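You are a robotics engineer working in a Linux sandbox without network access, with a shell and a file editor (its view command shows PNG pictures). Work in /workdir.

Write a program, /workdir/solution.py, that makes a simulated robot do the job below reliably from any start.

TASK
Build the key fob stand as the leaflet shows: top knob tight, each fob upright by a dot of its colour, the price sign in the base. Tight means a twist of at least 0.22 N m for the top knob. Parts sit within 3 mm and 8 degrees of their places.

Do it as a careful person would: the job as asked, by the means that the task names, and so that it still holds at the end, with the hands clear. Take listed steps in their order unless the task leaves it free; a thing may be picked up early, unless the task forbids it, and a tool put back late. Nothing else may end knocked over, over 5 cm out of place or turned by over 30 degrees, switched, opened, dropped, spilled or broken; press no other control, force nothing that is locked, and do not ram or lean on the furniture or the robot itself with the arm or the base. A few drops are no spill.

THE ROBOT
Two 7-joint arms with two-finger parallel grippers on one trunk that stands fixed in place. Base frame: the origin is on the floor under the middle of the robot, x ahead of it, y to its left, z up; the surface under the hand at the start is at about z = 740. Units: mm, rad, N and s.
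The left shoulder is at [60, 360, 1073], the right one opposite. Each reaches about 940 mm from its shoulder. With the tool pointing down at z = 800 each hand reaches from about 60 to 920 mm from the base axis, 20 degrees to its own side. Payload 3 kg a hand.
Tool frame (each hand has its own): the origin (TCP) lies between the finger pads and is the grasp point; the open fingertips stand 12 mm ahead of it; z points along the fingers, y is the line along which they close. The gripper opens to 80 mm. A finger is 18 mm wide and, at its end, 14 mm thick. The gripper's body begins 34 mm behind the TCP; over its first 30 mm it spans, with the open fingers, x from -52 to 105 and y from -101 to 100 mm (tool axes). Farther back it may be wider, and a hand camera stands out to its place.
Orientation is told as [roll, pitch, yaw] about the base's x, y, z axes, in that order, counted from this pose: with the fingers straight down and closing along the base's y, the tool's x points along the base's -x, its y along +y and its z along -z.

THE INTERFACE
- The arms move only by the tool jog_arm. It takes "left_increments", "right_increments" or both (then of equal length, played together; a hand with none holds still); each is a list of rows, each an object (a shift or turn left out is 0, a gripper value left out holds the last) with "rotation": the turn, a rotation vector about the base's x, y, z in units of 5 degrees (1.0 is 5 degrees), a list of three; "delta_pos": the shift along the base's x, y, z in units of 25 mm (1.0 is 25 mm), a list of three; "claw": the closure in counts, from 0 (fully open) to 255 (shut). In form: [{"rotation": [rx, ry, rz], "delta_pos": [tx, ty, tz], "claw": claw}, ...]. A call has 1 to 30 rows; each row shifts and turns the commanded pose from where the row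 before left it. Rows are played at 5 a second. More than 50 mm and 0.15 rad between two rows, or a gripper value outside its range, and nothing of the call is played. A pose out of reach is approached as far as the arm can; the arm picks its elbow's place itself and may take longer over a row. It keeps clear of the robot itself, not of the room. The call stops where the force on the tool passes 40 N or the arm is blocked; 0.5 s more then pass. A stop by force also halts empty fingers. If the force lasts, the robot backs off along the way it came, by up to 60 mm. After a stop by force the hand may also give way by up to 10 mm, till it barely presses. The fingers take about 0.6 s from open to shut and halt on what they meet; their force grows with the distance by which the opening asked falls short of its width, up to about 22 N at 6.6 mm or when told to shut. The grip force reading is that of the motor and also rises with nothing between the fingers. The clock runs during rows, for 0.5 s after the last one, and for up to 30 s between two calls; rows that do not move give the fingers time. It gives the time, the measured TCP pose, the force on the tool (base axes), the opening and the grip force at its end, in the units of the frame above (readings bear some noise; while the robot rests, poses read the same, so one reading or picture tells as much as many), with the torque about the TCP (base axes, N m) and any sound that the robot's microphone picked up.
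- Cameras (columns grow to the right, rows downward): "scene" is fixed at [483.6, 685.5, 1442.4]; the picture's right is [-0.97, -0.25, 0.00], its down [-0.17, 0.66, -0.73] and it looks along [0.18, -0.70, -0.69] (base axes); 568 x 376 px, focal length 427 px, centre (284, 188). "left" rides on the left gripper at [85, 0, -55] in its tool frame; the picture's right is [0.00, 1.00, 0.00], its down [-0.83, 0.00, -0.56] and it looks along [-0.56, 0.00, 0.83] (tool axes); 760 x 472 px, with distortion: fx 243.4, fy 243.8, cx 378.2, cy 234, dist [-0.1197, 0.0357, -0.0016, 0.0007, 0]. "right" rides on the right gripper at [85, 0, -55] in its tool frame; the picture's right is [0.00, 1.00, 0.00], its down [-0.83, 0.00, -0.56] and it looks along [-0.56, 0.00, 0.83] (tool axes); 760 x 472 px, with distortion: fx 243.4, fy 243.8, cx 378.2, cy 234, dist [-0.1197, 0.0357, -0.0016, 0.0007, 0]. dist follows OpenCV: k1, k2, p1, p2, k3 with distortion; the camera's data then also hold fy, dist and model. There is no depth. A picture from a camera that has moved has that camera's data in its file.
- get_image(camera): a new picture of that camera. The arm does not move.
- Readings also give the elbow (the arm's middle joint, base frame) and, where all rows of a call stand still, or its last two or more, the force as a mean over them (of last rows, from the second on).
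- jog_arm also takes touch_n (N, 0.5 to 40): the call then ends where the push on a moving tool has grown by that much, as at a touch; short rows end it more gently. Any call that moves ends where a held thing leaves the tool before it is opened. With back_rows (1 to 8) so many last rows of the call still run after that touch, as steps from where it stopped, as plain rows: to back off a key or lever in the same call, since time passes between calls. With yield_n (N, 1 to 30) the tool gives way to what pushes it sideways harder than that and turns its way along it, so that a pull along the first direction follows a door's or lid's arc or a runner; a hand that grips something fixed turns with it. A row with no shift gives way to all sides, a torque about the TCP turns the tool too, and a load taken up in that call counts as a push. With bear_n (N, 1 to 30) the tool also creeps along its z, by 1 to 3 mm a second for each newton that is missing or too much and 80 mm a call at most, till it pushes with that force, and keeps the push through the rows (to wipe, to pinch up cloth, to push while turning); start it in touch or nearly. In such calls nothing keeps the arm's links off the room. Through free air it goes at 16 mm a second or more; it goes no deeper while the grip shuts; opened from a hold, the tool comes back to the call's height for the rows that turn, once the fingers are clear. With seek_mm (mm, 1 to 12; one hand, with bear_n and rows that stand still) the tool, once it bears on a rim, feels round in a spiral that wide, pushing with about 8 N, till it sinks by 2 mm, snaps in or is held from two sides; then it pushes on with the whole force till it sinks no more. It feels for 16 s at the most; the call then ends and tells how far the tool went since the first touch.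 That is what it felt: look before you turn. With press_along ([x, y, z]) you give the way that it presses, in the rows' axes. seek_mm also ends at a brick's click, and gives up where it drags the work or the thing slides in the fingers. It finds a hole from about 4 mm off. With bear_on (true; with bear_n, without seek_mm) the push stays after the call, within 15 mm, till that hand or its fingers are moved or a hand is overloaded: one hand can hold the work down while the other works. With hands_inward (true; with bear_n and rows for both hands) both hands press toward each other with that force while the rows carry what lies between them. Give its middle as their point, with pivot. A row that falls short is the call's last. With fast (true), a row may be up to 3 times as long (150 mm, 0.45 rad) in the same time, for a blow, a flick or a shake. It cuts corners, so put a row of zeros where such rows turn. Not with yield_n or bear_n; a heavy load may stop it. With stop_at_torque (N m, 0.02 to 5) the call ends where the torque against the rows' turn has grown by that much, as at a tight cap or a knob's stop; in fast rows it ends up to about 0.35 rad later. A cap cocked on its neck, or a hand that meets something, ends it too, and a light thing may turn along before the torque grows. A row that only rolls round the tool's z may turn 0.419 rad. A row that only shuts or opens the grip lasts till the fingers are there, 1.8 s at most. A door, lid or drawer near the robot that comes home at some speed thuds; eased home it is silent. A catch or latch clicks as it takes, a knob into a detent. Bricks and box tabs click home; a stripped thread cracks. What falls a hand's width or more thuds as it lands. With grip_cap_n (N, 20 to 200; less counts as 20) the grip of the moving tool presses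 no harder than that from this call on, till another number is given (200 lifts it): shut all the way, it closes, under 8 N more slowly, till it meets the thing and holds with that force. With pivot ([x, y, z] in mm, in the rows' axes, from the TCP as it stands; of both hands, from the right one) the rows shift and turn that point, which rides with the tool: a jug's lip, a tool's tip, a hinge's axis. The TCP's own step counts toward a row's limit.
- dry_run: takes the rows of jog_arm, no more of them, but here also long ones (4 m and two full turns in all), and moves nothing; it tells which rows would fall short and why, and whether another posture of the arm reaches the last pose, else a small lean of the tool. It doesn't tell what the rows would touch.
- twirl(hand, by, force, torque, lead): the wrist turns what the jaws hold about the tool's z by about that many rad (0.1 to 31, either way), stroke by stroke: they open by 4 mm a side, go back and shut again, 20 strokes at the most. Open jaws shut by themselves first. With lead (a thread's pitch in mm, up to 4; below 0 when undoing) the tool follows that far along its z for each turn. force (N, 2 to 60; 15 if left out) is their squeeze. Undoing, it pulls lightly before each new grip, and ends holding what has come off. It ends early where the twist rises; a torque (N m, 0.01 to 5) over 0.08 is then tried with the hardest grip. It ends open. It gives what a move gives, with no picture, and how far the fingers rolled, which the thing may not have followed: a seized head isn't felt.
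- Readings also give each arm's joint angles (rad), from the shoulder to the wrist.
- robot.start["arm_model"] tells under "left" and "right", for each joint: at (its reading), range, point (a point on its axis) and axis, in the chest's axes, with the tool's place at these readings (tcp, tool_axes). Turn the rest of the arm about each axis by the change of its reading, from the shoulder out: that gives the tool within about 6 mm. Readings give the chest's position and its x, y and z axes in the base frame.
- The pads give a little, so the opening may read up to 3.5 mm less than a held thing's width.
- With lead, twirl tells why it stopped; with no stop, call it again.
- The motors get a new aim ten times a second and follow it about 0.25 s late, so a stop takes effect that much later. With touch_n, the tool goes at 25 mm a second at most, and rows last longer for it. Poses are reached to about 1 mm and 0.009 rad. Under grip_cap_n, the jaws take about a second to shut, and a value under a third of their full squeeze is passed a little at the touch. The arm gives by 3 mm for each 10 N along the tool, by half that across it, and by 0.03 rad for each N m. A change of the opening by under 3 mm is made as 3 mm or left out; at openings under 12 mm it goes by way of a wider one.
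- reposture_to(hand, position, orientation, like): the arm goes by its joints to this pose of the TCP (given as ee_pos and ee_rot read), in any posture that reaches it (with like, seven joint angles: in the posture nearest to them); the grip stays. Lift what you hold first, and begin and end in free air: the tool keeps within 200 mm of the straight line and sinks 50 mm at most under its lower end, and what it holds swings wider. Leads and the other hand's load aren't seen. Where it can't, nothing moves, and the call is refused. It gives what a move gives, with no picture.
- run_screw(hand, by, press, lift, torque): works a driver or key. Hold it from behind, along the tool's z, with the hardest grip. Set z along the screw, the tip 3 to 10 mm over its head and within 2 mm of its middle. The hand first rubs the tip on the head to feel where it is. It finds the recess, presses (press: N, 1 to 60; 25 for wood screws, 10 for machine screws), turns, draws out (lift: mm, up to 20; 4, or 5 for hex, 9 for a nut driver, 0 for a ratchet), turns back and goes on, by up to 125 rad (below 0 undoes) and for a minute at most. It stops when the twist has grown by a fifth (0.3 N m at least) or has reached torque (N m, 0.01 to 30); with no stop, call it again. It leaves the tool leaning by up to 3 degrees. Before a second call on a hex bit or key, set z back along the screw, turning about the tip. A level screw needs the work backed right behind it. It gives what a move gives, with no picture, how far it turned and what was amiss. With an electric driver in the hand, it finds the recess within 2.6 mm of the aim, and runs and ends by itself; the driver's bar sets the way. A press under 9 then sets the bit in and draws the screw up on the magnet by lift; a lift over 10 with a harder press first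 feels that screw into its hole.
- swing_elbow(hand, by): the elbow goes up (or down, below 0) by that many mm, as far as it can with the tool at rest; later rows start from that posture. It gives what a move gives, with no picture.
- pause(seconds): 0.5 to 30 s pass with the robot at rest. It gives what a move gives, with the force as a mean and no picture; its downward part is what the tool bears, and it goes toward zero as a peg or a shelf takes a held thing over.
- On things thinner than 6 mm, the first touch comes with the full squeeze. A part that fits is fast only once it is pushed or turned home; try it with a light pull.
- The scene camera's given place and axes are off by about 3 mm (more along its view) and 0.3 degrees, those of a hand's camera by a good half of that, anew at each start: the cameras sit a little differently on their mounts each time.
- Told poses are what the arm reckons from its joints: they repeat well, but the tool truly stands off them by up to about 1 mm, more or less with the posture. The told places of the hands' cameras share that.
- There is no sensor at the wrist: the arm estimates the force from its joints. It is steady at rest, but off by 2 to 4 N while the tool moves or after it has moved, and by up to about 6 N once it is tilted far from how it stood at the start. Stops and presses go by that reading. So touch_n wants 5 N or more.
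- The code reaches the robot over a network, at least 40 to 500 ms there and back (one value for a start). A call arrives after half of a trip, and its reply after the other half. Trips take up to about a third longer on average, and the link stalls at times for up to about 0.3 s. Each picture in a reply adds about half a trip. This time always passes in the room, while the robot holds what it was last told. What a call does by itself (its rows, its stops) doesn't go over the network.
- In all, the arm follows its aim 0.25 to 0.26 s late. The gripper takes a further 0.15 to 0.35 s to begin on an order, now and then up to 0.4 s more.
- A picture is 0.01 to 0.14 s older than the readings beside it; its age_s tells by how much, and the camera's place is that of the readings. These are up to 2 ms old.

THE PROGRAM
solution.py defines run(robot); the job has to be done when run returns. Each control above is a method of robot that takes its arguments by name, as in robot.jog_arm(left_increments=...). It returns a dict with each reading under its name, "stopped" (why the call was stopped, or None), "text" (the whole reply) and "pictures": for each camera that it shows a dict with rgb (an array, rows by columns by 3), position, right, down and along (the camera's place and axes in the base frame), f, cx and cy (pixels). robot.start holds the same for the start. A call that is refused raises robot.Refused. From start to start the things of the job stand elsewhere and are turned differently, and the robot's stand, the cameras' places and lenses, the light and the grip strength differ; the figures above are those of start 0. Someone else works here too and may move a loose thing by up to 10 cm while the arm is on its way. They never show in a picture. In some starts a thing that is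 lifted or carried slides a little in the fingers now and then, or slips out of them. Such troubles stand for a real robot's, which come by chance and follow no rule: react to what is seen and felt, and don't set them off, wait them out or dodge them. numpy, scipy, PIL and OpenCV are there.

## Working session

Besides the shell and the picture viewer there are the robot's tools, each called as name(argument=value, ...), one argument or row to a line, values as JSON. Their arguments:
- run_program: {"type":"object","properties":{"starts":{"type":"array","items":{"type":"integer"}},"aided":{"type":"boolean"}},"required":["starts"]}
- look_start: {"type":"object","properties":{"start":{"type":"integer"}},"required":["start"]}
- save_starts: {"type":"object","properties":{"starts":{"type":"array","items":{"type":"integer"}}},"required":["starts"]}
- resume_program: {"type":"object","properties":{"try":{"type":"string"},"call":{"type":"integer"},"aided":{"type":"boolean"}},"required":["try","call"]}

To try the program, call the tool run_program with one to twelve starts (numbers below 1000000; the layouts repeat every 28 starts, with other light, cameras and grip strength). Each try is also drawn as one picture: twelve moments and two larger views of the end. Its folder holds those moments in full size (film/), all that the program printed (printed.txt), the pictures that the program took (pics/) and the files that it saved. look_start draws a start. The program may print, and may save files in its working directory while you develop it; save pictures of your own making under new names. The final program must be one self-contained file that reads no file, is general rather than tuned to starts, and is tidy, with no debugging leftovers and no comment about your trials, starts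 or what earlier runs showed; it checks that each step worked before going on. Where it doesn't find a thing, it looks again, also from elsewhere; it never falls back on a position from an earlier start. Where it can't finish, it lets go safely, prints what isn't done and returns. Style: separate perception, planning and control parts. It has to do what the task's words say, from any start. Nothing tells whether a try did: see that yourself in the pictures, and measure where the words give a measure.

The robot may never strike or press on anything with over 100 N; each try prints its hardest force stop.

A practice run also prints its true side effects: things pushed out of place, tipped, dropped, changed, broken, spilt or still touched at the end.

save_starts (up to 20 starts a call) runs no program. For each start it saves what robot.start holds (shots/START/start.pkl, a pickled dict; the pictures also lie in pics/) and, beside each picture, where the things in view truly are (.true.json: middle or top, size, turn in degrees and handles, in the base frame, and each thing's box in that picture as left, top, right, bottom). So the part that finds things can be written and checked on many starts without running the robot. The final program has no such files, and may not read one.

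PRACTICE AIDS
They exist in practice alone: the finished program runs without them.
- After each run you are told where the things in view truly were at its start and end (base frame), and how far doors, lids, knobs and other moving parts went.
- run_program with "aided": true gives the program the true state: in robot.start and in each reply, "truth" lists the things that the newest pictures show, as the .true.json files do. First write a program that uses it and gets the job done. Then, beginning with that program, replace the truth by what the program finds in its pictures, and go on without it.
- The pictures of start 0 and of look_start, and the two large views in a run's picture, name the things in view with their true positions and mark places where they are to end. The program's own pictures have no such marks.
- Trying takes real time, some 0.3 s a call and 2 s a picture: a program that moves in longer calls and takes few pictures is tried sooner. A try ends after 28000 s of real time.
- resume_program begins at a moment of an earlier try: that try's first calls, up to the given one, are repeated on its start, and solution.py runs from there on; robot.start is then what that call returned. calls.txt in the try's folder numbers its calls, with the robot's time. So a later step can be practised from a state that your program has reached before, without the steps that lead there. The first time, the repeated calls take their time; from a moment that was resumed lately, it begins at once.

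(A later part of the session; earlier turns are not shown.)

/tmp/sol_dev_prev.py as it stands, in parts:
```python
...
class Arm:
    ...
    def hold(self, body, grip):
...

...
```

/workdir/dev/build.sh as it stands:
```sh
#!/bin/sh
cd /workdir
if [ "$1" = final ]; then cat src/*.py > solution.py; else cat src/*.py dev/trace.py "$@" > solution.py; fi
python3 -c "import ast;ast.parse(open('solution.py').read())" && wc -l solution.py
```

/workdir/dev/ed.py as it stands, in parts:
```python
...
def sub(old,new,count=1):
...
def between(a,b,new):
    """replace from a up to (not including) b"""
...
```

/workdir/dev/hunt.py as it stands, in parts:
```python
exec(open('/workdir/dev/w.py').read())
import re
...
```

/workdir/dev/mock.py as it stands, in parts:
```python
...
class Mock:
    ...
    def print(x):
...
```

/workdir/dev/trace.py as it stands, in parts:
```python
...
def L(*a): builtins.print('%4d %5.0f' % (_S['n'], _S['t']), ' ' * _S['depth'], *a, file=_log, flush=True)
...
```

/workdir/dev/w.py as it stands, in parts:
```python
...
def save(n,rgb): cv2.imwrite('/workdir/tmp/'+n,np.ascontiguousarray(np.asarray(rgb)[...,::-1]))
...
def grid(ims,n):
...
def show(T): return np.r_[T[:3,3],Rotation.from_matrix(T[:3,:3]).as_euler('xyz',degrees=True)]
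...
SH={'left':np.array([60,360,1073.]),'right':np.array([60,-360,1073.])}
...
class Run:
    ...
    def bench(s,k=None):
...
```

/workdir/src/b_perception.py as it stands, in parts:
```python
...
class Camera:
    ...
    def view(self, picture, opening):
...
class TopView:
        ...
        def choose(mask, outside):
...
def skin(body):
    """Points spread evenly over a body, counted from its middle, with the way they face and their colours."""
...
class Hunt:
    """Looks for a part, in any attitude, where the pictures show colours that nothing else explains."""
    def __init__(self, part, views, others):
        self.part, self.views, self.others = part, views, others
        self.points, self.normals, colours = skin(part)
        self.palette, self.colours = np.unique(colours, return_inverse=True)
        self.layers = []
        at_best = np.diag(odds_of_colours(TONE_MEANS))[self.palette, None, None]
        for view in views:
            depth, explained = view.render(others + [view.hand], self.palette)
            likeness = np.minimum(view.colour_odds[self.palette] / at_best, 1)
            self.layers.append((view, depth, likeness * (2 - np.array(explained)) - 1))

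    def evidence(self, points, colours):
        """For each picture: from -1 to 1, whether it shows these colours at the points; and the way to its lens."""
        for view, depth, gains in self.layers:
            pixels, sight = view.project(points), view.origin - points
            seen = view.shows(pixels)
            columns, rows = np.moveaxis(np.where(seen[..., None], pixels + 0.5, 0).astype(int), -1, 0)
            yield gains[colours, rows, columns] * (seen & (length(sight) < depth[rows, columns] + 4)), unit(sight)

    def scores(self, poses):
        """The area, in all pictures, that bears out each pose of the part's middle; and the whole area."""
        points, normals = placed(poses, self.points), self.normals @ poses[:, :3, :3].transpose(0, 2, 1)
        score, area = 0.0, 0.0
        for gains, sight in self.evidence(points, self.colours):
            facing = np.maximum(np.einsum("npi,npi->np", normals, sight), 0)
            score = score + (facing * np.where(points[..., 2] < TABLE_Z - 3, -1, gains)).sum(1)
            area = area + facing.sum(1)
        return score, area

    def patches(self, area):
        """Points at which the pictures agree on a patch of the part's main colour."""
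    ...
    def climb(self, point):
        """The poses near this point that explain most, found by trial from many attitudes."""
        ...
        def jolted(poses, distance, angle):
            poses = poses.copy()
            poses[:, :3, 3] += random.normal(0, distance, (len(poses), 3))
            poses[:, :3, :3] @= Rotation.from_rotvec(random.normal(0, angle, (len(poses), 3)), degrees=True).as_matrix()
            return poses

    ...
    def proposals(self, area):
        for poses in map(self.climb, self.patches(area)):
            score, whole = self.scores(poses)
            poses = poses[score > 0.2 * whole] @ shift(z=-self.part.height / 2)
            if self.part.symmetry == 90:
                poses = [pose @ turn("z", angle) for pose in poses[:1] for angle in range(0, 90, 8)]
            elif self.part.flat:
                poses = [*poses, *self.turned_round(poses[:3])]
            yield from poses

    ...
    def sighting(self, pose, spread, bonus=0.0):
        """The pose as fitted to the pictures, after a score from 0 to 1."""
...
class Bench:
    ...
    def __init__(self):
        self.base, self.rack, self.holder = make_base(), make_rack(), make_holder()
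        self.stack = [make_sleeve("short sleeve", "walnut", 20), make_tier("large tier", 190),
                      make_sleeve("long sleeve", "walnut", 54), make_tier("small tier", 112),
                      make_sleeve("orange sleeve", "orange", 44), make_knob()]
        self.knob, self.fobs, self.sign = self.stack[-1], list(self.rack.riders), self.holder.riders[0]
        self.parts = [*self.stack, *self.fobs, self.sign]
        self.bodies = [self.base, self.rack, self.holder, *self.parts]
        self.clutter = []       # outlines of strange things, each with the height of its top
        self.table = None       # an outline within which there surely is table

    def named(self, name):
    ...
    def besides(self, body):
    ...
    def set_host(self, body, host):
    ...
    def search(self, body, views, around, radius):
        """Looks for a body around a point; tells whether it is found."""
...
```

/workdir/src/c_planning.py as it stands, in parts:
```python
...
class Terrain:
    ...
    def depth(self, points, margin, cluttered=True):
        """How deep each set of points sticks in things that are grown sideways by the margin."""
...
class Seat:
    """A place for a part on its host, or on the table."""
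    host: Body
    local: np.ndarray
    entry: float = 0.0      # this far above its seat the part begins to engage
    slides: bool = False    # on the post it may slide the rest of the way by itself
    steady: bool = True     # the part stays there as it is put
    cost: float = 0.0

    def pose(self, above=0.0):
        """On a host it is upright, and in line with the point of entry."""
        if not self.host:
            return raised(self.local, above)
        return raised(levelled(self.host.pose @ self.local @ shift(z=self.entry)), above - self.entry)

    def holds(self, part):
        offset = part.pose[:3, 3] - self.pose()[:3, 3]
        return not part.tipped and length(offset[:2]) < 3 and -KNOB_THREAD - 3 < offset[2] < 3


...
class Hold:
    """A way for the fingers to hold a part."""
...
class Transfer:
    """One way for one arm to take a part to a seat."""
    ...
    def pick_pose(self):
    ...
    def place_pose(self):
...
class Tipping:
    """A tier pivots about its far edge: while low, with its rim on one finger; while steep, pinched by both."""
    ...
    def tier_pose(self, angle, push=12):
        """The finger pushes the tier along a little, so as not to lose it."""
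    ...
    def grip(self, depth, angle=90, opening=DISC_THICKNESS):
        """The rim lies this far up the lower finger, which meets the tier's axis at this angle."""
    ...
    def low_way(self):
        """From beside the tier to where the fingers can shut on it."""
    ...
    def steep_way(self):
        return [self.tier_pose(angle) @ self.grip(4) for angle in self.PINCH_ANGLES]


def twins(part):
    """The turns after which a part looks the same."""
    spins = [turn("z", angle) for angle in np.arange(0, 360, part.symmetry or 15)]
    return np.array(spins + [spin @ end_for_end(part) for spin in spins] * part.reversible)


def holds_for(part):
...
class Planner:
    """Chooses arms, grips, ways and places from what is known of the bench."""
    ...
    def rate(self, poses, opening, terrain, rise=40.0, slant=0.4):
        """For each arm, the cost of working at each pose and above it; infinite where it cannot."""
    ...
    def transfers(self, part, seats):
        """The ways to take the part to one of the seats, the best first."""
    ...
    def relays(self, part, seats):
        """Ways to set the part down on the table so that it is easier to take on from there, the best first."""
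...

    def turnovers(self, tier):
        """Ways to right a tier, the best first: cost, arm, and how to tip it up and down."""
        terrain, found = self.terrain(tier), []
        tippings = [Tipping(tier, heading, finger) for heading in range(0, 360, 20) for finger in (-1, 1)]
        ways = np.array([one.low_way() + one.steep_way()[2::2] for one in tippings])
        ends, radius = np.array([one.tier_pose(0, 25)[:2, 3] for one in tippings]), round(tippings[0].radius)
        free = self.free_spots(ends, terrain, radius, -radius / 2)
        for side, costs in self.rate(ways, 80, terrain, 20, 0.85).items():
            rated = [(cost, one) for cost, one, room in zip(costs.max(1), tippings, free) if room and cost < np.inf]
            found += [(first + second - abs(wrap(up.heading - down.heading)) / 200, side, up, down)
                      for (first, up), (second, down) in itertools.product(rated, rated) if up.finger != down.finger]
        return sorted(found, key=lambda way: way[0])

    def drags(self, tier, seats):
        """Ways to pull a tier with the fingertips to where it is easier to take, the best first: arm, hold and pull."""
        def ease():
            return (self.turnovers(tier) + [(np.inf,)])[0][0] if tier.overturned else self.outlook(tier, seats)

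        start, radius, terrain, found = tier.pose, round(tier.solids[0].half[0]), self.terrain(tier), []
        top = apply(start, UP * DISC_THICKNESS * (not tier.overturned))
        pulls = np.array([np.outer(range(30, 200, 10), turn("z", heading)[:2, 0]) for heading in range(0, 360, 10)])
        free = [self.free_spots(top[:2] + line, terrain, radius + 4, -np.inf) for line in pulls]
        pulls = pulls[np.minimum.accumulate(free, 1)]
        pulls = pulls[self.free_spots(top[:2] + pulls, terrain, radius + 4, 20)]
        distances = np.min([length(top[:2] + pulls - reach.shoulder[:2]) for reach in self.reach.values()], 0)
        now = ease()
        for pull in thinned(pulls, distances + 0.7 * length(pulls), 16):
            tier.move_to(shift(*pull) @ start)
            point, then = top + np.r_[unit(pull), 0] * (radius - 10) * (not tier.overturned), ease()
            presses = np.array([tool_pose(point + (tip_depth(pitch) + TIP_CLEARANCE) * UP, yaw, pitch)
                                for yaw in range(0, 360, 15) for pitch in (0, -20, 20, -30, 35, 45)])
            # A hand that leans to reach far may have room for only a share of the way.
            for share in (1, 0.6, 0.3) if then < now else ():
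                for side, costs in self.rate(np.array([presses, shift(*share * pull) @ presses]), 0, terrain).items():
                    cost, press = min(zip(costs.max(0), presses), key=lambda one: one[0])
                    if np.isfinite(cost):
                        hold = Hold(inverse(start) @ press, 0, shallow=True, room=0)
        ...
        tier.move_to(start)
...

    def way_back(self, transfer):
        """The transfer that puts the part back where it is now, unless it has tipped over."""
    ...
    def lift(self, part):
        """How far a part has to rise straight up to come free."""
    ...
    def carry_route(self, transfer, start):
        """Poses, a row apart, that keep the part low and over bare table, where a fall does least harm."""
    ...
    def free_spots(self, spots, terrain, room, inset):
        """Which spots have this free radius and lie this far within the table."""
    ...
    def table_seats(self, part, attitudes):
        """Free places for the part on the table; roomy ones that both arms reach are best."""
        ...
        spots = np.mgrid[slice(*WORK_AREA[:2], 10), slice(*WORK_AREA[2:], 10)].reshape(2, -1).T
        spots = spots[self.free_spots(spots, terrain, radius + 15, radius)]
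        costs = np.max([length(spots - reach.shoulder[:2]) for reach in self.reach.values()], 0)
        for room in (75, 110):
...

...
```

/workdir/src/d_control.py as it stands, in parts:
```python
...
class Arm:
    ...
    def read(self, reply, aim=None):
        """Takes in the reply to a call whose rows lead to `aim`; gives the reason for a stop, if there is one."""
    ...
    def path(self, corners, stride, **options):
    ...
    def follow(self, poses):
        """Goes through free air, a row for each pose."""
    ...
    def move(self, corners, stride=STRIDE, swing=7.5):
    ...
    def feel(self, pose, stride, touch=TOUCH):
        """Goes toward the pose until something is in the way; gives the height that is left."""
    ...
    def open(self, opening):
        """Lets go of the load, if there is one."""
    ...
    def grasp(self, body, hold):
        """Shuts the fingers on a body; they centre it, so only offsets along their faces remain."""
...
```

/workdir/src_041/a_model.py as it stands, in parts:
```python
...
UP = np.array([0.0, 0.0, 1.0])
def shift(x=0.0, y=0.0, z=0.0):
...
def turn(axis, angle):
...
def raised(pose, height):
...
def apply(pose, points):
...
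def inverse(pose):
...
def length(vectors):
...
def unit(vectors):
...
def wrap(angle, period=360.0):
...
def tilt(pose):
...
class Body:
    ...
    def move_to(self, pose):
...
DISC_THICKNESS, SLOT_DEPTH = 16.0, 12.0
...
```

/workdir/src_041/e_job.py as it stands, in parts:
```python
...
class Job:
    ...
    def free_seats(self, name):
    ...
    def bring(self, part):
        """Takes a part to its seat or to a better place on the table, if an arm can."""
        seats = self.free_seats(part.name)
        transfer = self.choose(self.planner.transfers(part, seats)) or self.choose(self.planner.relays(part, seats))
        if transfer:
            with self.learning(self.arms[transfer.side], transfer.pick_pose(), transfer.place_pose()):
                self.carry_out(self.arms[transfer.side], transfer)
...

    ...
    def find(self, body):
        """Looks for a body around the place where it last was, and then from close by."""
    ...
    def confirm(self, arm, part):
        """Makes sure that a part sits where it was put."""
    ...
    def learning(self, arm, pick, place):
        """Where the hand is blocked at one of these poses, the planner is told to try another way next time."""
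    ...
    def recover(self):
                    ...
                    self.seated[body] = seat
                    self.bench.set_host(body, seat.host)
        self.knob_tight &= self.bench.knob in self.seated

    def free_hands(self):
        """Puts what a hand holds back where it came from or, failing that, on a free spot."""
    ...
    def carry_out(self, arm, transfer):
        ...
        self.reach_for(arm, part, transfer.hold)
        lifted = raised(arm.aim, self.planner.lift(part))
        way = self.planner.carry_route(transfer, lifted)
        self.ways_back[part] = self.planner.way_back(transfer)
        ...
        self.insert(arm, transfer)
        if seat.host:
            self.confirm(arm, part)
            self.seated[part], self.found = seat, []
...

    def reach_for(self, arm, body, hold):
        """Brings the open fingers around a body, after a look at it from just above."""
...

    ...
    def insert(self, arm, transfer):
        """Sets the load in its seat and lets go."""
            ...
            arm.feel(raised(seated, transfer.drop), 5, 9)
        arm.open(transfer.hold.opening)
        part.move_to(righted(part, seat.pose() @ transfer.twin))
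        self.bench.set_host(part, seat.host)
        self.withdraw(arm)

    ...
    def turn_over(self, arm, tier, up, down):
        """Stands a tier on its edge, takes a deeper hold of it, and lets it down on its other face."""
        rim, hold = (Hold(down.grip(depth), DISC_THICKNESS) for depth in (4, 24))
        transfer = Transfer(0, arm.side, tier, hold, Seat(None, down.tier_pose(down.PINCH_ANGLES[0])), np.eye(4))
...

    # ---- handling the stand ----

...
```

View /workdir/tmp/a.png

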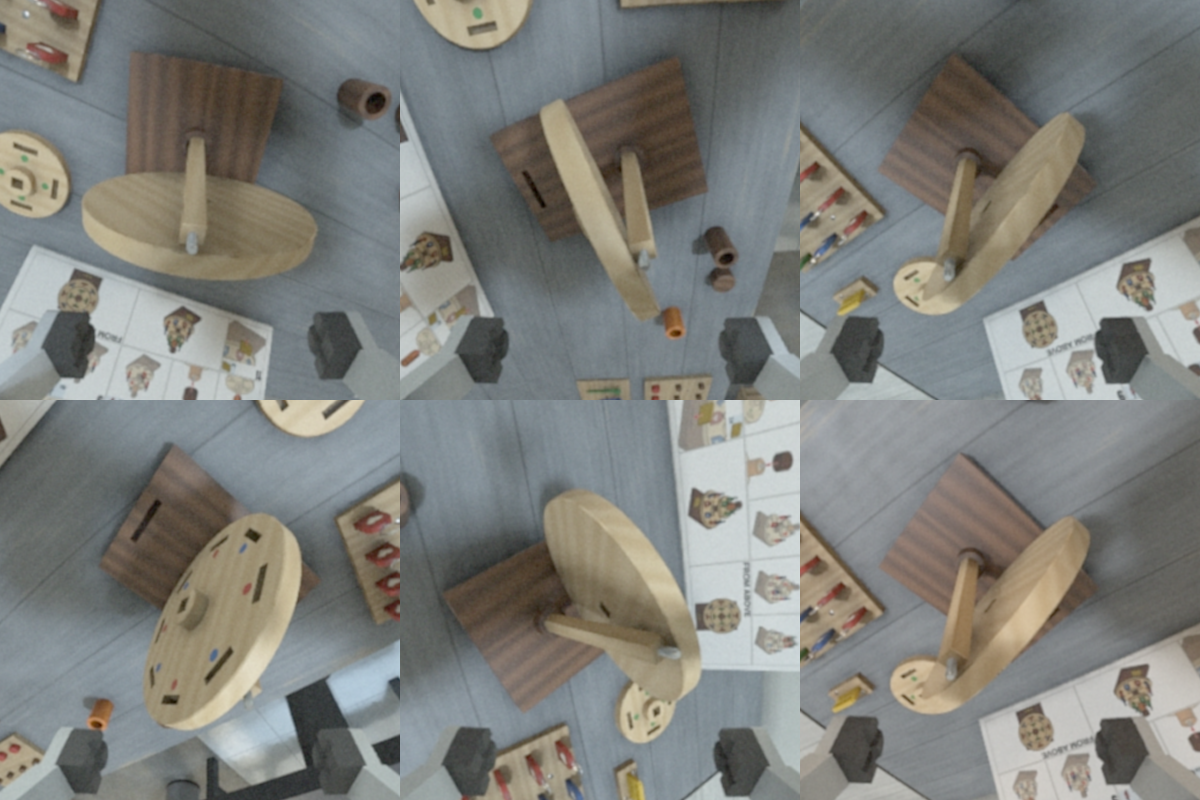

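```bash
cd /workdir && sed -n '/^def fit/,/^class TopView/p;/^def skin/,/^class Hunt/p' src/b_perception.py; sed -n 1,13p src/b_perception.py; sed -n '/^def make_tier/,/^def make_kn/p' src/a_model.py; cat dev/hunt.py; cat > tmp/v.py <<'EOF'
exec(open('/workdir/dev/w.py').read())
R=Run('041_start101'); B=R.bench(14); V=[R.view(k) for k in range(14,20)]; t=B.named('large tier')
for nv in (2,3,5):
  for fix in (0,1):
    B=R.bench(14); t=B.named('large tier')
    if fix: print('base',B.search(B.base,V[:nv],B.base.middle,200),show(B.base.pose))
    H=Hunt(t,V[:nv],B.besides(t)); area=np.array([450,1000,-280,280.])
    for p in H.patches(area):
        poses=H.climb(p); s,w=H.scores(poses)
        sc=[H.sighting(poses[0]@shift(z=-t.height/2)@turn('z',a),(2,2,2,6,6,6))[0] for a in range(0,90,16)]
        print(nv,fix,p,poses[0][:3,3],poses[0][:3,2],(s/w)[0].round(2),s[0].round(),np.round(sc,2))
EOF
python3 tmp/v.py
```

```text
def fit(body, views, others, spread, frame=None):
    """Fits a body and its riders to the pictures, without moving it.

    `spread` tells how far it may be off along and about the axes of `frame` (by default those of
    the base, at the body). Gives the pose and the share of the visible edges that bear it out.
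    """
    family, start, spread = body.family(), body.pose, np.array(spread, float)
    frame = shift(*start[:3, 3]) if frame is None else frame
    others = [other for other in others if other not in family]
    total, reach, weight = np.zeros(6), 2 * spread[:3].max() + 1, ()
    for _ in range(5):
        found = [measure_edges(view, family, Scene(family + others + [view.hand]), reach) for view in views]
        edges = Edges(*(np.vstack([getattr(one, name) for one in found]) for name in Edges.__annotations__))
        if len(edges.points) < 8:
            weight = ()
            break
        step, weight = solve_edges(edges, frame, spread, total, reach * np.median(length(edges.gradient)) / 2)
        total += step
        body.move_to(frame @ motion(total) @ inverse(frame) @ start)
        reach = max(reach / 3, 1.5)
        if length(step) < 0.25:
            break
    pose = body.pose
    body.move_to(start)
    return pose, float(np.mean(weight)) if len(weight) else 0.0


class TopView:
def skin(body):
    """Points spread evenly over a body, counted from its middle, with the way they face and their colours."""
    scene = Scene([replace(body, pose=shift(z=-body.height / 2))])
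    size, spacing = max(body.height / 2, *body.solids[0].half), body.solids[0].half[1] / 3.5
    square = np.mgrid[-size:size:spacing, -size:size:spacing].reshape(2, -1).T + 1
    found = []
    for axis, side in itertools.product(range(3), (-1, 1)):
        normal = side * np.eye(3)[axis]
        rays = unit(np.insert(square, axis, 0, 1) - 1e4 * normal)
        depths, solids = scene.cast(1e4 * normal, rays)
        found += [(1e4 * normal + depth * ray, normal, colour)
                  for depth, ray, colour in zip(depths, rays, scene.colours[solids])
                  if np.isfinite(depth) and colour != UNKNOWN]
    return tuple(map(np.array, zip(*found)))


class Hunt:
# =============================================================================
# Perception
# =============================================================================

CELL = 3.0
SIGHTED, SUPPORTED = 0.42, 0.38     # the least score of a sighting, and the least support of a fit
RESTING_BONUS = 0.06    # a part is likelier to lie or stand than to lean
# How far a thing may be off, along and about each axis.
ROUGH, FINE, LYING = (2.5, 2.5, 1, 0.2, 0.2, 2.5), (1, 1, 0.4, 0.1, 0.1, 1.5), (2.5, 2.5, 0, 0, 0, 5)
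WORK_AREA = (330.0, 1140.0, -690.0, 750.0)
TONE_WEIGHTS = np.array([1 / 0.45, 1 / 0.08, 1 / 0.1], np.float32)


def make_tier(name, diameter):
    solids = [cylinder("beech", diameter, (0, DISC_THICKNESS)),
              cylinder("beech", 34, (DISC_THICKNESS, 30)),
              box("slot", 14.5, 14.5, mark(30))]
    for colour, (tier, slot, dot, first) in FOB_PLACES.items():
        for angle in range(first, 360, 90) if tier == name else ():
            solids.append(box("slot", 7.7, 29, mark(DISC_THICKNESS), turn("z", angle) @ shift(slot)))
            solids.append(cylinder(colour, 9, mark(DISC_THICKNESS), turn("z", angle) @ shift(dot)))
    return Body(name, solids, 30, symmetry=90, grip_width=34, grip_height=32, delicacy=3)


def make_knob():
exec(open('/workdir/dev/w.py').read())
import re
# re-run the logged searches for parts
for d in sorted(sum([glob.glob('/workdir/runs/'+a) for a in sys.argv[1:]],[])):
    seen=set()
    for l in open(d+'/log.txt'):
        m=re.search(r'search (.*) pic (\d+) (\d+) (\w+) \[([^]]*)\] z (\[[^]]*\])',l)
        if not m or m[1] in('base','rack','holder'): continue
        P=np.array(m[5].split(),float); key=(m[1],m[3],*(P[:2]/15).round())
        if key in seen: continue
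        seen.add(key); r=Run(d.split('/')[-1]); k,n=int(m[2]),int(m[3]); B=r.bench(k); b=min([B.bodies[i] for i in r.d['states'][k-1]['todo'] if B.bodies[i].name==m[1]] or [B.named(m[1])],key=lambda x:length(x.middle-P)-500*(B.host_of(x) is None))
        S=[]; h=B.hunt; B.hunt=lambda *a:S.extend(h(*a)) or S; t=time.time()
        ok=B.search(b,[r.view(i) for i in range(k-n+1,k+1)],b.middle,280); far=max([s for s,p in S if length(apply(p,UP*b.height/2)-b.middle)>8 or abs(p[:3,2]@b.pose[:3,2])<.9]+[0])
        print(d[-11:],m[1],n,m[4],P,m[6],'->',ok,(b.middle-P).round(1),b.pose[:3,2],'%.2f/%.2f %.0fs'%(max([s for s,_ in S]+[0]),far,time.time()-t),flush=True)
2 0 [760.   0. 782.] [734.63  15.28 807.52] [0.9  0.43 0.  ] 0.51 21.0 [0.26 0.27 0.25 0.27 0.27 0.28]
base True [ 695.32  -16.67  740.      0.     -0.   -161.45]
2 1 [740.  60. 770.] [737.6   45.77 786.31] [0.95 0.31 0.05] 0.58 23.0 [0.37 0.35 0.34 0.36 0.37 0.34]
3 0 [760.  10. 770.] [740.74  19.18 783.1 ] [ 0.93  0.37 -0.01] 0.42 27.0 [0.31 0.32 0.32 0.3  0.34 0.28]
base True [ 693.65  -16.49  740.     -0.      0.   -160.33]
3 1 [760.  10. 770.] [742.1   14.47 789.52] [0.91 0.42 0.02] 0.55 32.0 [0.36 0.36 0.35 0.32 0.34 0.34]
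5 0 [750.  15. 782.] [740.74  10.97 799.94] [0.96 0.29 0.02] 0.42 43.0 [0.24 0.28 0.24 0.24 0.21 0.23]
base True [ 694.57  -16.04  740.     -0.      0.   -160.57]
5 1 [740.  15. 806.] [733.5   22.7  814.87] [0.93 0.37 0.03] 0.57 56.0 [0.25 0.24 0.23 0.26 0.23 0.23]
```

```bash
cd /workdir && sed -n 14,82p src/b_perception.py; grep -n -A16 "^TONES\|^COLOURS" src/a_model.py | head -40; cat > tmp/v.py <<'EOF'
exec(open('/workdir/dev/w.py').read())
R=Run('041_start101'); B=R.bench(14); V=[R.view(k) for k in range(14,18)]; t=B.named('large tier')
B.search(B.base,V,B.base.middle,200)
H=Hunt(t,V,B.besides(t)); m=np.searchsorted(H.palette,t.solids[0].colour)
for h in (10,20,30):
  for a in (80,85,90,95):
    P=shift(724,5,859)@turn('z',h)@turn('y',a); s,w=H.scores(P[None]); print(h,a,s,w)
ims=[]
for v,d,g in H.layers: ims+=[cv2.resize(v.rgb,None,fx=.5,fy=.5),cv2.resize(np.uint8(np.dstack([127*(g[m]+1)]*3)),None,fx=.5,fy=.5)]
save('a.png',grid(ims,4))
EOF
python3 tmp/v.py
```

```text
def camera_pose(picture):
    left, _, right = np.linalg.svd(np.array([picture["right"], picture["down"], picture["along"]], float))
    pose = shift(*picture["position"])
    pose[:3, :3] = (left @ right).T
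    return pose


def odds_of_colours(tones):
    """For each colour, how likely each of these tones is to be that colour."""
    odds = np.array([(1 + length((tones - mean) / spread) ** 2 / 8) ** -5
                     for mean, spread in zip(TONE_MEANS, TONE_SPREADS)])
    odds /= odds.sum(0) + 0.002
    odds[[COLOURS.index("walnut"), COLOURS.index("beech")]] += odds[HOLLOW]
    return odds


class View:
    """One picture of a hand camera, with the hand that took it."""

    def __init__(self, picture, hand, mount_error=np.zeros(3), table_tone=np.zeros(3)):
        pose = camera_pose(picture)
        self.axes = pose[:3, :3].T
        self.origin = pose[:3, 3] + hand.pose[:3, :3] @ mount_error
        self.focal = np.array([picture["f"], picture.get("fy", picture["f"])])
        self.centre = np.array([picture["cx"], picture["cy"]])
        self.distortion = np.array(picture.get("dist", np.zeros(5)), float)
        self.hand = hand
        self.rgb = cv2.GaussianBlur(np.asarray(picture["rgb"], np.float32), (0, 0), 0.6)
        self.table_tone = np.float32(table_tone)

    def project(self, points):
        """Pixel of each point; points that the lens cannot see land far outside the picture."""
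        local = (points - self.origin) @ self.axes.T
        depth = np.maximum(local[..., 2], 1.0)
        x, y = np.clip(local[..., 0] / depth, -9, 9), np.clip(local[..., 1] / depth, -9, 9)
        k1, k2, p1, p2, k3 = self.distortion
        r2 = x * x + y * y
        gain = 1 + r2 * (k1 + r2 * (k2 + r2 * k3))
        bent = np.stack([x * gain + 2 * p1 * x * y + p2 * (r2 + 2 * x * x),
                         y * gain + 2 * p2 * x * y + p1 * (r2 + 2 * y * y)], -1)
        return bent * self.focal + self.centre

    def shows(self, pixels, border=3):
        rows, columns = self.rgb.shape[:2]
        return np.all((pixels > border) & (pixels < np.array([columns, rows]) - 1 - border), axis=-1)

    def tones(self, rgb):
        red, green, blue = np.moveaxis(np.log(np.maximum(rgb, 0) + 4), -1, 0)
        return np.stack([(red + green + blue) / 3, red - green, green - blue], -1) - self.table_tone

    @cached_property
    def colour_odds(self):
        return odds_of_colours(self.tones(self.rgb))

    def render(self, bodies, colours=()):
        """Pictures of how far away the bodies are, and of where they show each colour; both a little wide."""
        rows, columns = self.rgb.shape[:2]
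        pixels = np.stack(np.meshgrid(np.arange(1, columns + 1, 3), np.arange(1, rows + 1, 3)), -1)
        flat = cv2.undistortPoints(((pixels - self.centre) / self.focal).reshape(-1, 1, 2), np.eye(3), self.distortion)
        scene = Scene(bodies)
        depth, solid = scene.cast(self.origin, unit(np.c_[flat[:, 0], np.ones(len(flat))]) @ self.axes)
        nearness, *shown = (ndimage.maximum_filter(np.float32(layer).reshape(pixels.shape[:2]), 3)
                            .repeat(3, 0).repeat(3, 1)[:rows, :columns]
                            for layer in [-depth] + [scene.colours[solid] == colour for colour in colours])
        return -nearness, shown

    @cached_property
    def behind_hand(self):
        return np.uint8(np.isfinite(self.render([self.hand])[0]))
98:TONES = {
99-    "table": ((0.0, 0.0, 0.0), (0.5, 0.06, 0.07)),
100-    "pad": ((-1.2, 0.05, 0.08), (0.4, 0.06, 0.07)),
101-    "white": ((0.8, 0.07, 0.1), (0.25, 0.06, 0.06)),
102-    "walnut": ((-0.6, 0.33, 0.25), (0.5, 0.09, 0.09)),
103-    "beech": ((0.1, 0.22, 0.36), (0.55, 0.06, 0.09)),
104-    "orange": ((-0.4, 0.66, 0.65), (0.55, 0.13, 0.2)),
105-    "yellow": ((-0.2, 0.3, 1.2), (0.55, 0.1, 0.35)),
106-    "red": ((-0.5, 0.85, 0.2), (0.6, 0.25, 0.12)),
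107-    "blue": ((-0.4, -0.25, -0.38), (0.6, 0.17, 0.16)),
108-    "green": ((-0.4, -0.35, 0.48), (0.6, 0.22, 0.15)),
109-    "bore": ((-2.1, 0.4, 0.3), (0.4, 0.25, 0.3)),
110-    "slot": ((-0.9, 0.28, 0.46), (0.3, 0.06, 0.09)),
111-}
112:COLOURS = list(TONES)
113-TONE_MEANS = np.array([mean for mean, _ in TONES.values()], np.float32)
114-TONE_SPREADS = np.array([spread for _, spread in TONES.values()], np.float32)
115-TABLE = COLOURS.index("table")
116-PLAIN = [COLOURS.index(name) for name in ("table", "pad")]
117-HOLLOW = [COLOURS.index(name) for name in ("bore", "slot")]
118-UNKNOWN = -1
119-
120-
121-@dataclass(eq=False)
122-class Solid:
123-    """A box, or a cylinder about its z axis. One without thickness is a mark on a surface."""
124-    frame: np.ndarray
125-    half: np.ndarray
126-    colour: int
127-    round: bool
128-
10 80 [14.18] [68.39]
10 85 [17.25] [71.94]
10 90 [11.52] [77.55]
10 95 [5.42] [82.38]
20 80 [30.41] [65.53]
20 85 [35.62] [71.72]
20 90 [17.03] [77.18]
20 95 [10.49] [81.87]
30 80 [33.43] [64.07]
30 85 [32.21] [70.12]
30 90 [20.02] [75.45]
30 95 [9.3] [80.02][ WARN:0@2.054] global loadsave.cpp:1063 imwrite_ Unsupported depth image for selected encoder is fallbacked to CV_8U.
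```

View /workdir/tmp/a.png

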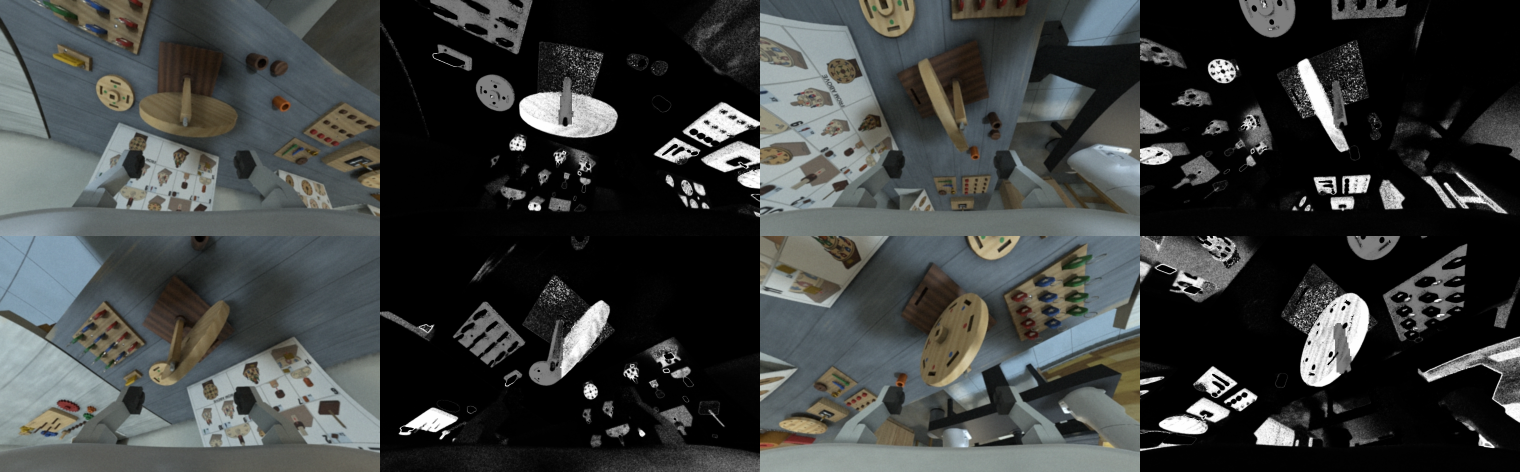

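```bash
cd /workdir && cat > tmp/e1.py <<'EOF'
exec(open('/workdir/dev/ed.py').read())
sub("max(body.height / 2, *body.solids[0].half), body.solids[0].half[1] / 3.5","max(body.height / 2, *body.solids[0].half), min(body.solids[0].half[1] / 3.5, 14)")
sub('''and the way to its lens."""''','''and the way to its lens."""''')
sub("(length(sight) < depth[rows, columns] + 4)), unit(sight)","(length(sight) < depth[rows, columns] + 4)), sight")
sub('''np.einsum("npi,npi->np", normals, sight), 0)''','''np.einsum("npi,npi->np", normals, sight), 0) / length(sight) ** 3''')
sub('''        self.points, self.normals, colours = skin(part)
''','''        self.points, self.normals, colours = skin(part)
        self.scale = max(part.solids[0].half[1] / 25, 1)
''')
sub("random.normal(0, distance, (len(poses), 3))","random.normal(0, distance * self.scale, (len(poses), 3))")
EOF
python3 tmp/e1.py; cat > tmp/v.py <<'EOF'
exec(open('/workdir/dev/w.py').read())
R=Run('041_start101'); B=R.bench(14); V=[R.view(k) for k in range(14,20)]; t=B.named('large tier')
for nv in (2,3,5):
  for fix in (0,1):
    B=R.bench(14); t=B.named('large tier'); t0=time.time()
    if fix: B.search(B.base,V[:nv],B.base.middle,200)
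    H=Hunt(t,V[:nv],B.besides(t)); area=np.array([450,1000,-280,280.])
    for p in H.patches(area):
        poses=H.climb(p); s,w=H.scores(poses)
        sc=[H.sighting(poses[0]@shift(z=-t.height/2)@turn('z',a),(2,2,2,6,6,6)) for a in range(0,90,16)]; b=max(sc,key=lambda x:x[0])[1]
        print(nv,fix,p,poses[0][:3,3],poses[0][:3,2],(s/w)[0].round(2),np.round([x[0] for x in sc],2),apply(b,15*UP),b[:3,2],len(H.points),round(time.time()-t0))
EOF
python3 tmp/v.py
```

```text
2 0 [760.   0. 782.] [728.99   6.94 857.33] [0.92 0.37 0.11] 0.66 [0.7  0.67 0.7  0.69 0.71 0.7 ] [724.87   4.79 858.59] [0.91 0.37 0.18] 352 1
2 1 [740.  60. 770.] [729.43   8.43 857.86] [0.92 0.38 0.13] 0.72 [0.76 0.76 0.77 0.76 0.76 0.76] [724.91   4.81 858.52] [0.91 0.37 0.17] 352 2
3 0 [760.  10. 770.] [727.74   6.87 858.94] [0.91 0.41 0.12] 0.56 [0.64 0.64 0.65 0.65 0.64 0.64] [724.76   4.8  858.57] [0.91 0.37 0.17] 352 2
3 1 [760.  10. 770.] [727.5    8.   857.11] [0.91 0.39 0.11] 0.64 [0.75 0.75 0.73 0.74 0.74 0.74] [724.73   4.79 858.54] [0.91 0.37 0.17] 352 2
5 0 [750.  15. 782.] [728.32   6.21 858.21] [0.92 0.39 0.11] 0.56 [0.64 0.59 0.68 0.68 0.57 0.61] [724.91   5.39 858.2 ] [0.91 0.37 0.18] 352 3
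5 1 [740.  15. 806.] [728.94   6.74 858.63] [0.92 0.36 0.12] 0.64 [0.74 0.64 0.7  0.67 0.67 0.74] [724.89   5.38 858.19] [0.91 0.37 0.18] 352 4
```

```bash
cd /workdir && grep -n -A4 "def tipped\|def overturned\|def flat\|^def tilt" src/a_model.py; grep -n "POST_TOP\b.*=\|DISC_THICKNESS.*=" src/a_model.py | head -3; cat > tmp/e1.py <<'EOF'
exec(open('/workdir/dev/ed.py').read())
sub('''                poses = [pose @ turn("z", angle) for pose in poses[:1] for angle in range(0, 90, 8)]
''','''                faces = [*poses[:1], *poses[:1] @ shift(z=DISC_THICKNESS) @ turn("y", 180)]
                poses = [pose @ turn("z", angle) for pose in faces for angle in range(0, 90, 8)]
''')
sub('''    cost: float = 0.0

    def pose(self, above=0.0):''','''    cost: float = 0.0
    way_out: tuple = ()     # poses by which the open hand lets the part down from there

    def pose(self, above=0.0):''')
sub('''        return [self.tier_pose(angle) @ self.grip(4) for angle in self.PINCH_ANGLES]
''','''        return [self.tier_pose(angle) @ self.grip(4) for angle in self.PINCH_ANGLES]

    def deep_hold(self, spin=np.eye(4)):
        return Hold(spin @ self.grip(24), DISC_THICKNESS, room=80)

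    def seat(self):
        return Seat(None, self.tier_pose(self.PINCH_ANGLES[0]), steady=False,
                    way_out=tuple(raised(pose, 3) for pose in self.low_way()[-2::-1]))
''')
between('''    def turnovers(self, tier):''','''    def drags(self''','''    def tippings(self, tier, terrain):
        """For each arm, the ways in which it can tip a tier where it lies, each after its cost."""
        tippings = [Tipping(tier, heading, finger) for heading in range(0, 360, 20) for finger in (-1, 1)]
        ways = np.array([one.low_way() + one.steep_way()[2::2] for one in tippings])
        ends, radius = np.array([one.tier_pose(0, 25)[:2, 3] for one in tippings]), round(tippings[0].radius)
        free = self.free_spots(ends, terrain, radius, -radius / 2)
        return {side: [(cost, one) for cost, one, room in zip(costs.max(1), tippings, free) if room and cost < np.inf]
                for side, costs in self.rate(ways, 80, terrain, 20, 0.85).items()}

    def turnovers(self, tier):
        """Ways to right a tier, the best first: cost, arm, and how to tip it up and down."""
        found = [(first + second - abs(wrap(up.heading - down.heading)) / 200, side, up, down)
                 for side, rated in self.tippings(tier, self.terrain(tier)).items()
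                 for (first, up), (second, down) in itertools.product(rated, rated) if up.finger != down.finger]
        return sorted(found, key=lambda way: way[0])

    def letdowns(self, tier):
        """Ways to take a leaning tier by its rim and let it down on a free spot, the best first."""
        terrain, spins, found = self.terrain(tier), np.array([turn("z", angle) for angle in range(0, 360, 5)]), []
        picks = {finger: self.rate(tier.pose @ Tipping(tier, 0, finger).deep_hold(spins).pose, 80, terrain, slant=0.7)
                 for finger in (-1, 1)}
        for seat in self.table_seats(tier, [(np.eye(4), True)]):
            for side, rated in self.tippings(replace(tier, pose=seat.pose()), terrain).items():
                for cost, down in rated:
                    pick, spin = min(zip(picks[down.finger][side], spins), key=lambda one: one[0])
                    found.append(Transfer(cost + pick, side, tier, down.deep_hold(spin), down.seat(), inverse(spin)))
        return sorted((transfer for transfer in found if transfer.cost < np.inf), key=lambda transfer: transfer.cost)

''')
sub("spots = spots[self.free_spots(spots, terrain, radius + 15, radius)]","spots = spots[self.free_spots(spots, terrain, radius + 15, min(radius, 40))]")
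between('''        seats = self.free_seats(part.name)
        transfer = self.choose(''','''        if transfer:
            with self.learning(self.arms[transfer.side]''','''        seats, on_edge = self.free_seats(part.name), "tier" in part.name and 48 < tilt(part.pose) < 132
        transfer = (on_edge and self.choose(self.planner.letdowns(part))
                    or self.choose(self.planner.transfers(part, seats))
                    or self.choose(self.planner.relays(part, seats)))
''')
between('''        rim, hold = (Hold(down.grip(depth)''','''    # ---- handling the stand ----''','''        rim, steep_way = Hold(down.grip(4), DISC_THICKNESS), up.steep_way()
        transfer = Transfer(0, arm.side, tier, down.deep_hold(), down.seat(), np.eye(4))
        arm.follow(arm.path([raised(pose, 1) for pose in up.low_way()], 5))
        tier.move_to(arm.pose @ inverse(rim.pose))
        arm.grasp(tier, rim)
        arm.follow(arm.path(steep_way, 8))
        arm.open(DISC_THICKNESS + 6)
        arm.feel(transfer.pick_pose(), 4)
        self.deliver(arm, transfer)

''')
between('''        lifted = raised(arm.aim, self.planner.lift(part))
''','''        if seat.host:
            self.confirm(arm, part)''','''        self.deliver(arm, transfer)
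''')
sub('''    def reach_for(self, arm, body, hold):''','''    def deliver(self, arm, transfer):
        """Shuts the fingers on the part, takes it to its seat and leaves it there."""
        part = transfer.part
        lifted = raised(arm.aim, self.planner.lift(part))
        way = self.planner.carry_route(transfer, lifted)
        self.ways_back[part] = self.planner.way_back(transfer)
        arm.grasp(part, transfer.hold)
        self.bench.set_host(part, None)
        arm.move([lifted], 6)
        arm.follow(way)
        self.insert(arm, transfer)

    def reach_for(self, arm, body, hold):''')
sub('''        arm.open(transfer.hold.opening)
        part.move_to(righted''','''        arm.open(transfer.hold.opening)
        arm.follow(arm.path(seat.way_out, 5))
        part.move_to(righted''')
sub('''                    self.bench.set_host(body, seat.host)
        self.knob_tight''','''                    self.bench.set_host(body, seat.host)
            if "tier" in body.name and body.tipped:
                self.find(self.bench.base)      # a falling tier is heavy enough to shift it
        self.knob_tight''')
EOF
python3 tmp/e1.py; cat > tmp/v.py <<'EOF'
exec(open('/workdir/dev/w.py').read())
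R=Run('041_start101'); B=R.bench(14); V=[R.view(k) for k in range(14,20)]; t=B.named('large tier')
t0=time.time(); S=[]; h=B.hunt; B.hunt=lambda *a:S.extend(h(*a)) or S
print(B.search(t,V[:2],t.middle,280),t.middle,t.pose[:3,2],tilt(t.pose),time.time()-t0,[(round(s,2),round(p[0,2],1)) for s,p in S if s>.5]); B.search(B.base,V[:2],B.base.middle,200)
P=Planner(B,SH); t0=time.time(); L=P.letdowns(t); print(len(L),time.time()-t0, [s.pose()[:2,3] for s in P.table_seats(t,[(np.eye(4),True)])])
for x in L[:12]: print(x.side,round(x.cost,1),x.pick_pose()[:3,3],x.pick_pose()[:3,2],x.place_pose()[:3,3],x.place_pose()[:3,2])
EOF
python3 tmp/v.py | sed 's/np.float64//g'
```

```text
87:def tilt(pose):
88-    return np.degrees(np.arccos(np.clip(pose[2, 2], -1, 1)))
89-
90-
91-# =============================================================================
--
221:    def flat(self):
222-        return self.solids[0].half[0] < 5
223-
224-    @property
225:    def tipped(self):
226-        return bool(tilt(self.pose) > 6)
227-
228-    @property
229:    def overturned(self):
230-        return bool(tilt(self.pose) > 135)
231-
232-
233-BASE_THICKNESS, POST_TOP, STUD_TOP, KNOB_THREAD = 24.0, 200.0, 215.0, 6.0
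233:BASE_THICKNESS, POST_TOP, STUD_TOP, KNOB_THREAD = 24.0, 200.0, 215.0, 6.0
234:DISC_THICKNESS, SLOT_DEPTH = 16.0, 12.0
True [724.83   4.81 858.64] [0.91 0.37 0.18] 79.88547865295074 5.149266719818115 [(0.7, (0.9)), (0.7, (0.9)), (0.68, (0.9)), (0.68, (0.9)), (0.7, (0.9)), (0.71, (0.9)), (0.72, (0.9)), (0.71, (0.9)), (0.71, (0.9)), (0.71, (0.9)), (0.69, (0.9)), (0.68, (0.9))]
35 0.9343893527984619 [array([720., 190.]), array([740., 240.]), array([780., 210.]), array([740., 300.]), array([780., 270.]), array([820., 240.]), array([770., 340.]), array([810., 310.])]
left 1.6 [686.32  54.86 912.95] [ 0.39 -0.63 -0.67] [725.83 275.46 855.89] [ 0.39  0.68 -0.62]
left 1.6 [686.32  54.86 912.95] [ 0.39 -0.63 -0.67] [755.83 315.46 855.89] [ 0.39  0.68 -0.62]
left 1.6 [686.32  54.86 912.95] [ 0.39 -0.63 -0.67] [765.08 312.09 855.89] [ 0.14  0.78 -0.62]
left 1.6 [686.32  54.86 912.95] [ 0.39 -0.63 -0.67] [805.08 282.09 855.89] [ 0.14  0.78 -0.62]
left 1.6 [686.32  54.86 912.95] [ 0.39 -0.63 -0.67] [765.83 245.46 855.89] [ 0.39  0.68 -0.62]
left 1.6 [686.32  54.86 912.95] [ 0.39 -0.63 -0.67] [725.83 215.46 855.89] [ 0.39  0.68 -0.62]
left 1.9 [686.32  54.86 912.95] [ 0.39 -0.63 -0.67] [765.08 312.09 855.89] [ 0.14  0.78 -0.62]
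left 2.0 [686.32  54.86 912.95] [ 0.39 -0.63 -0.67] [735.08 272.09 855.89] [ 0.14  0.78 -0.62]
left 2.1 [686.32  54.86 912.95] [ 0.39 -0.63 -0.67] [735.08 272.09 855.89] [ 0.14  0.78 -0.62]
left 2.3 [686.32  54.86 912.95] [ 0.39 -0.63 -0.67] [805.08 282.09 855.89] [ 0.14  0.78 -0.62]
left 2.5 [686.32  54.86 912.95] [ 0.39 -0.63 -0.67] [718.29 281.78 855.89] [ 0.6   0.51 -0.62]
left 4.1 [686.32  54.86 912.95] [ 0.39 -0.63 -0.67] [774.92 312.09 855.89] [-0.14  0.78 -0.62]
```

```bash
cd /workdir && cat > tmp/e1.py <<'EOF'
exec(open('/workdir/dev/ed.py').read())
sub('''                 for finger in (-1, 1)}
        for seat in''','''                 for finger in (-1, 1)}
        off_balance = 25 * (tier.pose @ spins)[:, 2, 1] ** 2
        for seat in''')
sub("min(zip(picks[down.finger][side], spins)","min(zip(picks[down.finger][side] + off_balance, spins)")
EOF
python3 tmp/e1.py; python3 tmp/v.py | sed 's/np.float64//g' | sed -n 3,6p; cat dev/mkresume.py; cat tmp/resume.py | tail -20
```

```text
left 1.7 [703.77  -0.36 939.06] [ 0.18  0.03 -0.98] [725.83 275.46 855.89] [ 0.39  0.68 -0.62]
left 1.7 [703.77  -0.36 939.06] [ 0.18  0.03 -0.98] [755.83 315.46 855.89] [ 0.39  0.68 -0.62]
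left 1.7 [703.77  -0.36 939.06] [ 0.18  0.03 -0.98] [765.08 312.09 855.89] [ 0.14  0.78 -0.62]
left 1.7 [703.77  -0.36 939.06] [ 0.18  0.03 -0.98] [805.08 282.09 855.89] [ 0.14  0.78 -0.62]
"""mkresume.py RUN PIC 'code run instead of the survey' ['stop condition']: builds solution.py for resume_program"""
import sys,pickle,base64,zlib,os,glob
run,k,code=sys.argv[1],int(sys.argv[2]),sys.argv[3]; stop=sys.argv[4] if len(sys.argv)>4 else 'False'
d=pickle.load(open(f'/workdir/runs/{run}/states.pkl','rb')); st=d['states'][k-1]; st.pop('cam'); st['cams']=d['end']['cams']
s0=pickle.load(open('/workdir/shots/0/start.pkl','rb'))
for p in s0['pictures'].values(): p.pop('rgb')
blob=base64.b64encode(zlib.compress(pickle.dumps((s0,st,d['clutter'],d['table']))))
open('/workdir/tmp/resume.py','w').write(f'''
import base64, zlib
_s0, _st, _clutter, _table = pickle.loads(zlib.decompress(base64.b64decode({blob!r})))
_spy = _Spy.__init__
def _spy2(s, r): _spy(s, r); s.start = _s0 | {{a: b for a, b in r.start.items() if a != 'pictures'}}
_Spy.__init__ = _spy2
def _lay(job, part, attitudes):
    """stages a part: sets it down gently in one of these attitudes"""
    t = job.choose(job.planner.transfers(part, job.planner.table_seats(part, attitudes)))
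    job.carry_out(job.arms[t.side], t); job.note_lost(part)
def _lying(part): return [a for a in resting_attitudes(part, True) if tilt(a[0]) > 6]
def _restore(job):
    b = job.bench; b.clutter, b.table = _clutter, _table
    for x, p, h in zip(b.bodies, _st['poses'], _st['hosts']): x.pose = p; b.set_host(x, None if h is None else b.bodies[h])
    for s, a in job.arms.items(): a.camera.to_tool, a.camera.mount_error, a.camera.table_tone = _st['cams'][s]
    for i, x in enumerate(b.bodies):
        if x in b.parts and i not in _st['todo']: job.seated[x] = min(job.seats[x.name], key=lambda s: length(s.pose()[:3, 3] - x.pose[:3, 3]))
    job.knob_tight = _st['tight']
    exec({code!r}, globals() | dict(job=job, b=b))
Job.survey = _restore
_next = Job.next_step
def _next2(job):
    b = job.bench
    if {stop}: raise KeyboardInterrupt
    _next(job)
Job.next_step = _next2
_build = Job.build
def _build2(job):
    try: _build(job)
    except KeyboardInterrupt: print('practice step done')
Job.build = _build2
''')
os.system('/workdir/dev/build.sh /workdir/tmp/resume.py')
def _restore(job):
    b = job.bench; b.clutter, b.table = _clutter, _table
    for x, p, h in zip(b.bodies, _st['poses'], _st['hosts']): x.pose = p; b.set_host(x, None if h is None else b.bodies[h])
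    for s, a in job.arms.items(): a.camera.to_tool, a.camera.mount_error, a.camera.table_tone = _st['cams'][s]
    for i, x in enumerate(b.bodies):
        if x in b.parts and i not in _st['todo']: job.seated[x] = min(job.seats[x.name], key=lambda s: length(s.pose()[:3, 3] - x.pose[:3, 3]))
    job.knob_tight = _st['tight']
    exec("job.withdraw(job.arms['right']); job.note_lost(b.named('small tier'))\n_t=Planner.turnovers\ndef tt(s,t,_t=_t):\n    W=_t(s,t); W2=[w for w in W if w[2].heading>=160]; print([(round(w[0],1),w[2].heading,w[3].heading) for w in W2[:3]]); return W2\nPlanner.turnovers=tt", globals() | dict(job=job, b=b))
Job.survey = _restore
_next = Job.next_step
def _next2(job):
    b = job.bench
    if not b.named('small tier').overturned or _S['n']>100: raise KeyboardInterrupt
    _next(job)
Job.next_step = _next2
_build = Job.build
def _build2(job):
    try: _build(job)
    except KeyboardInterrupt: print('practice step done')
Job.build = _build2
```

```bash
cd /workdir && cat > tmp/e1.py <<'EOF'
exec(open('/workdir/dev/ed.py').read())
between('''        picks = {finger: self.rate(tier.pose''','''        return sorted((transfer for transfer in found if''','''        picks = {}
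        for finger, side in itertools.product((-1, 1), self.reach):
            grips = tier.pose @ Tipping(tier, 0, finger).deep_hold(spins).pose
            costs = np.max([self.rate(grips, opening, terrain, slant=0.7)[side] for opening in (20, 50, 80)], 0)
            off_balance = 25 * grips[:, 2, 0] ** 2
            picks[finger, side] = min(zip(costs + off_balance, spins), key=lambda one: one[0])
        for seat in self.table_seats(tier, [(np.eye(4), True)]):
            for side, rated in self.tippings(replace(tier, pose=seat.pose()), terrain).items():
                for cost, down in rated:
                    pick, spin = picks[down.finger, side]
                    found.append(Transfer(cost + pick, side, tier, down.deep_hold(spin), down.seat(), inverse(spin)))
''')
EOF
python3 tmp/e1.py; python3 tmp/v.py | sed 's/np.float64//g' | sed -n 3,6p; python3 dev/mkresume.py 041_start101 14 "job.note_lost(b.named('large tier'))" "b.named('large tier') in job.seated or _S['n']>160"
```

```text
left 3.8 [696.31  19.67 935.48] [ 0.27 -0.21 -0.94] [725.83 275.46 855.89] [ 0.39  0.68 -0.62]
left 3.8 [696.31  19.67 935.48] [ 0.27 -0.21 -0.94] [755.83 315.46 855.89] [ 0.39  0.68 -0.62]
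left 3.8 [696.31  19.67 935.48] [ 0.27 -0.21 -0.94] [765.08 312.09 855.89] [ 0.14  0.78 -0.62]
left 3.8 [696.31  19.67 935.48] [ 0.27 -0.21 -0.94] [805.08 282.09 855.89] [ 0.14  0.78 -0.62]
2458 solution.py
```

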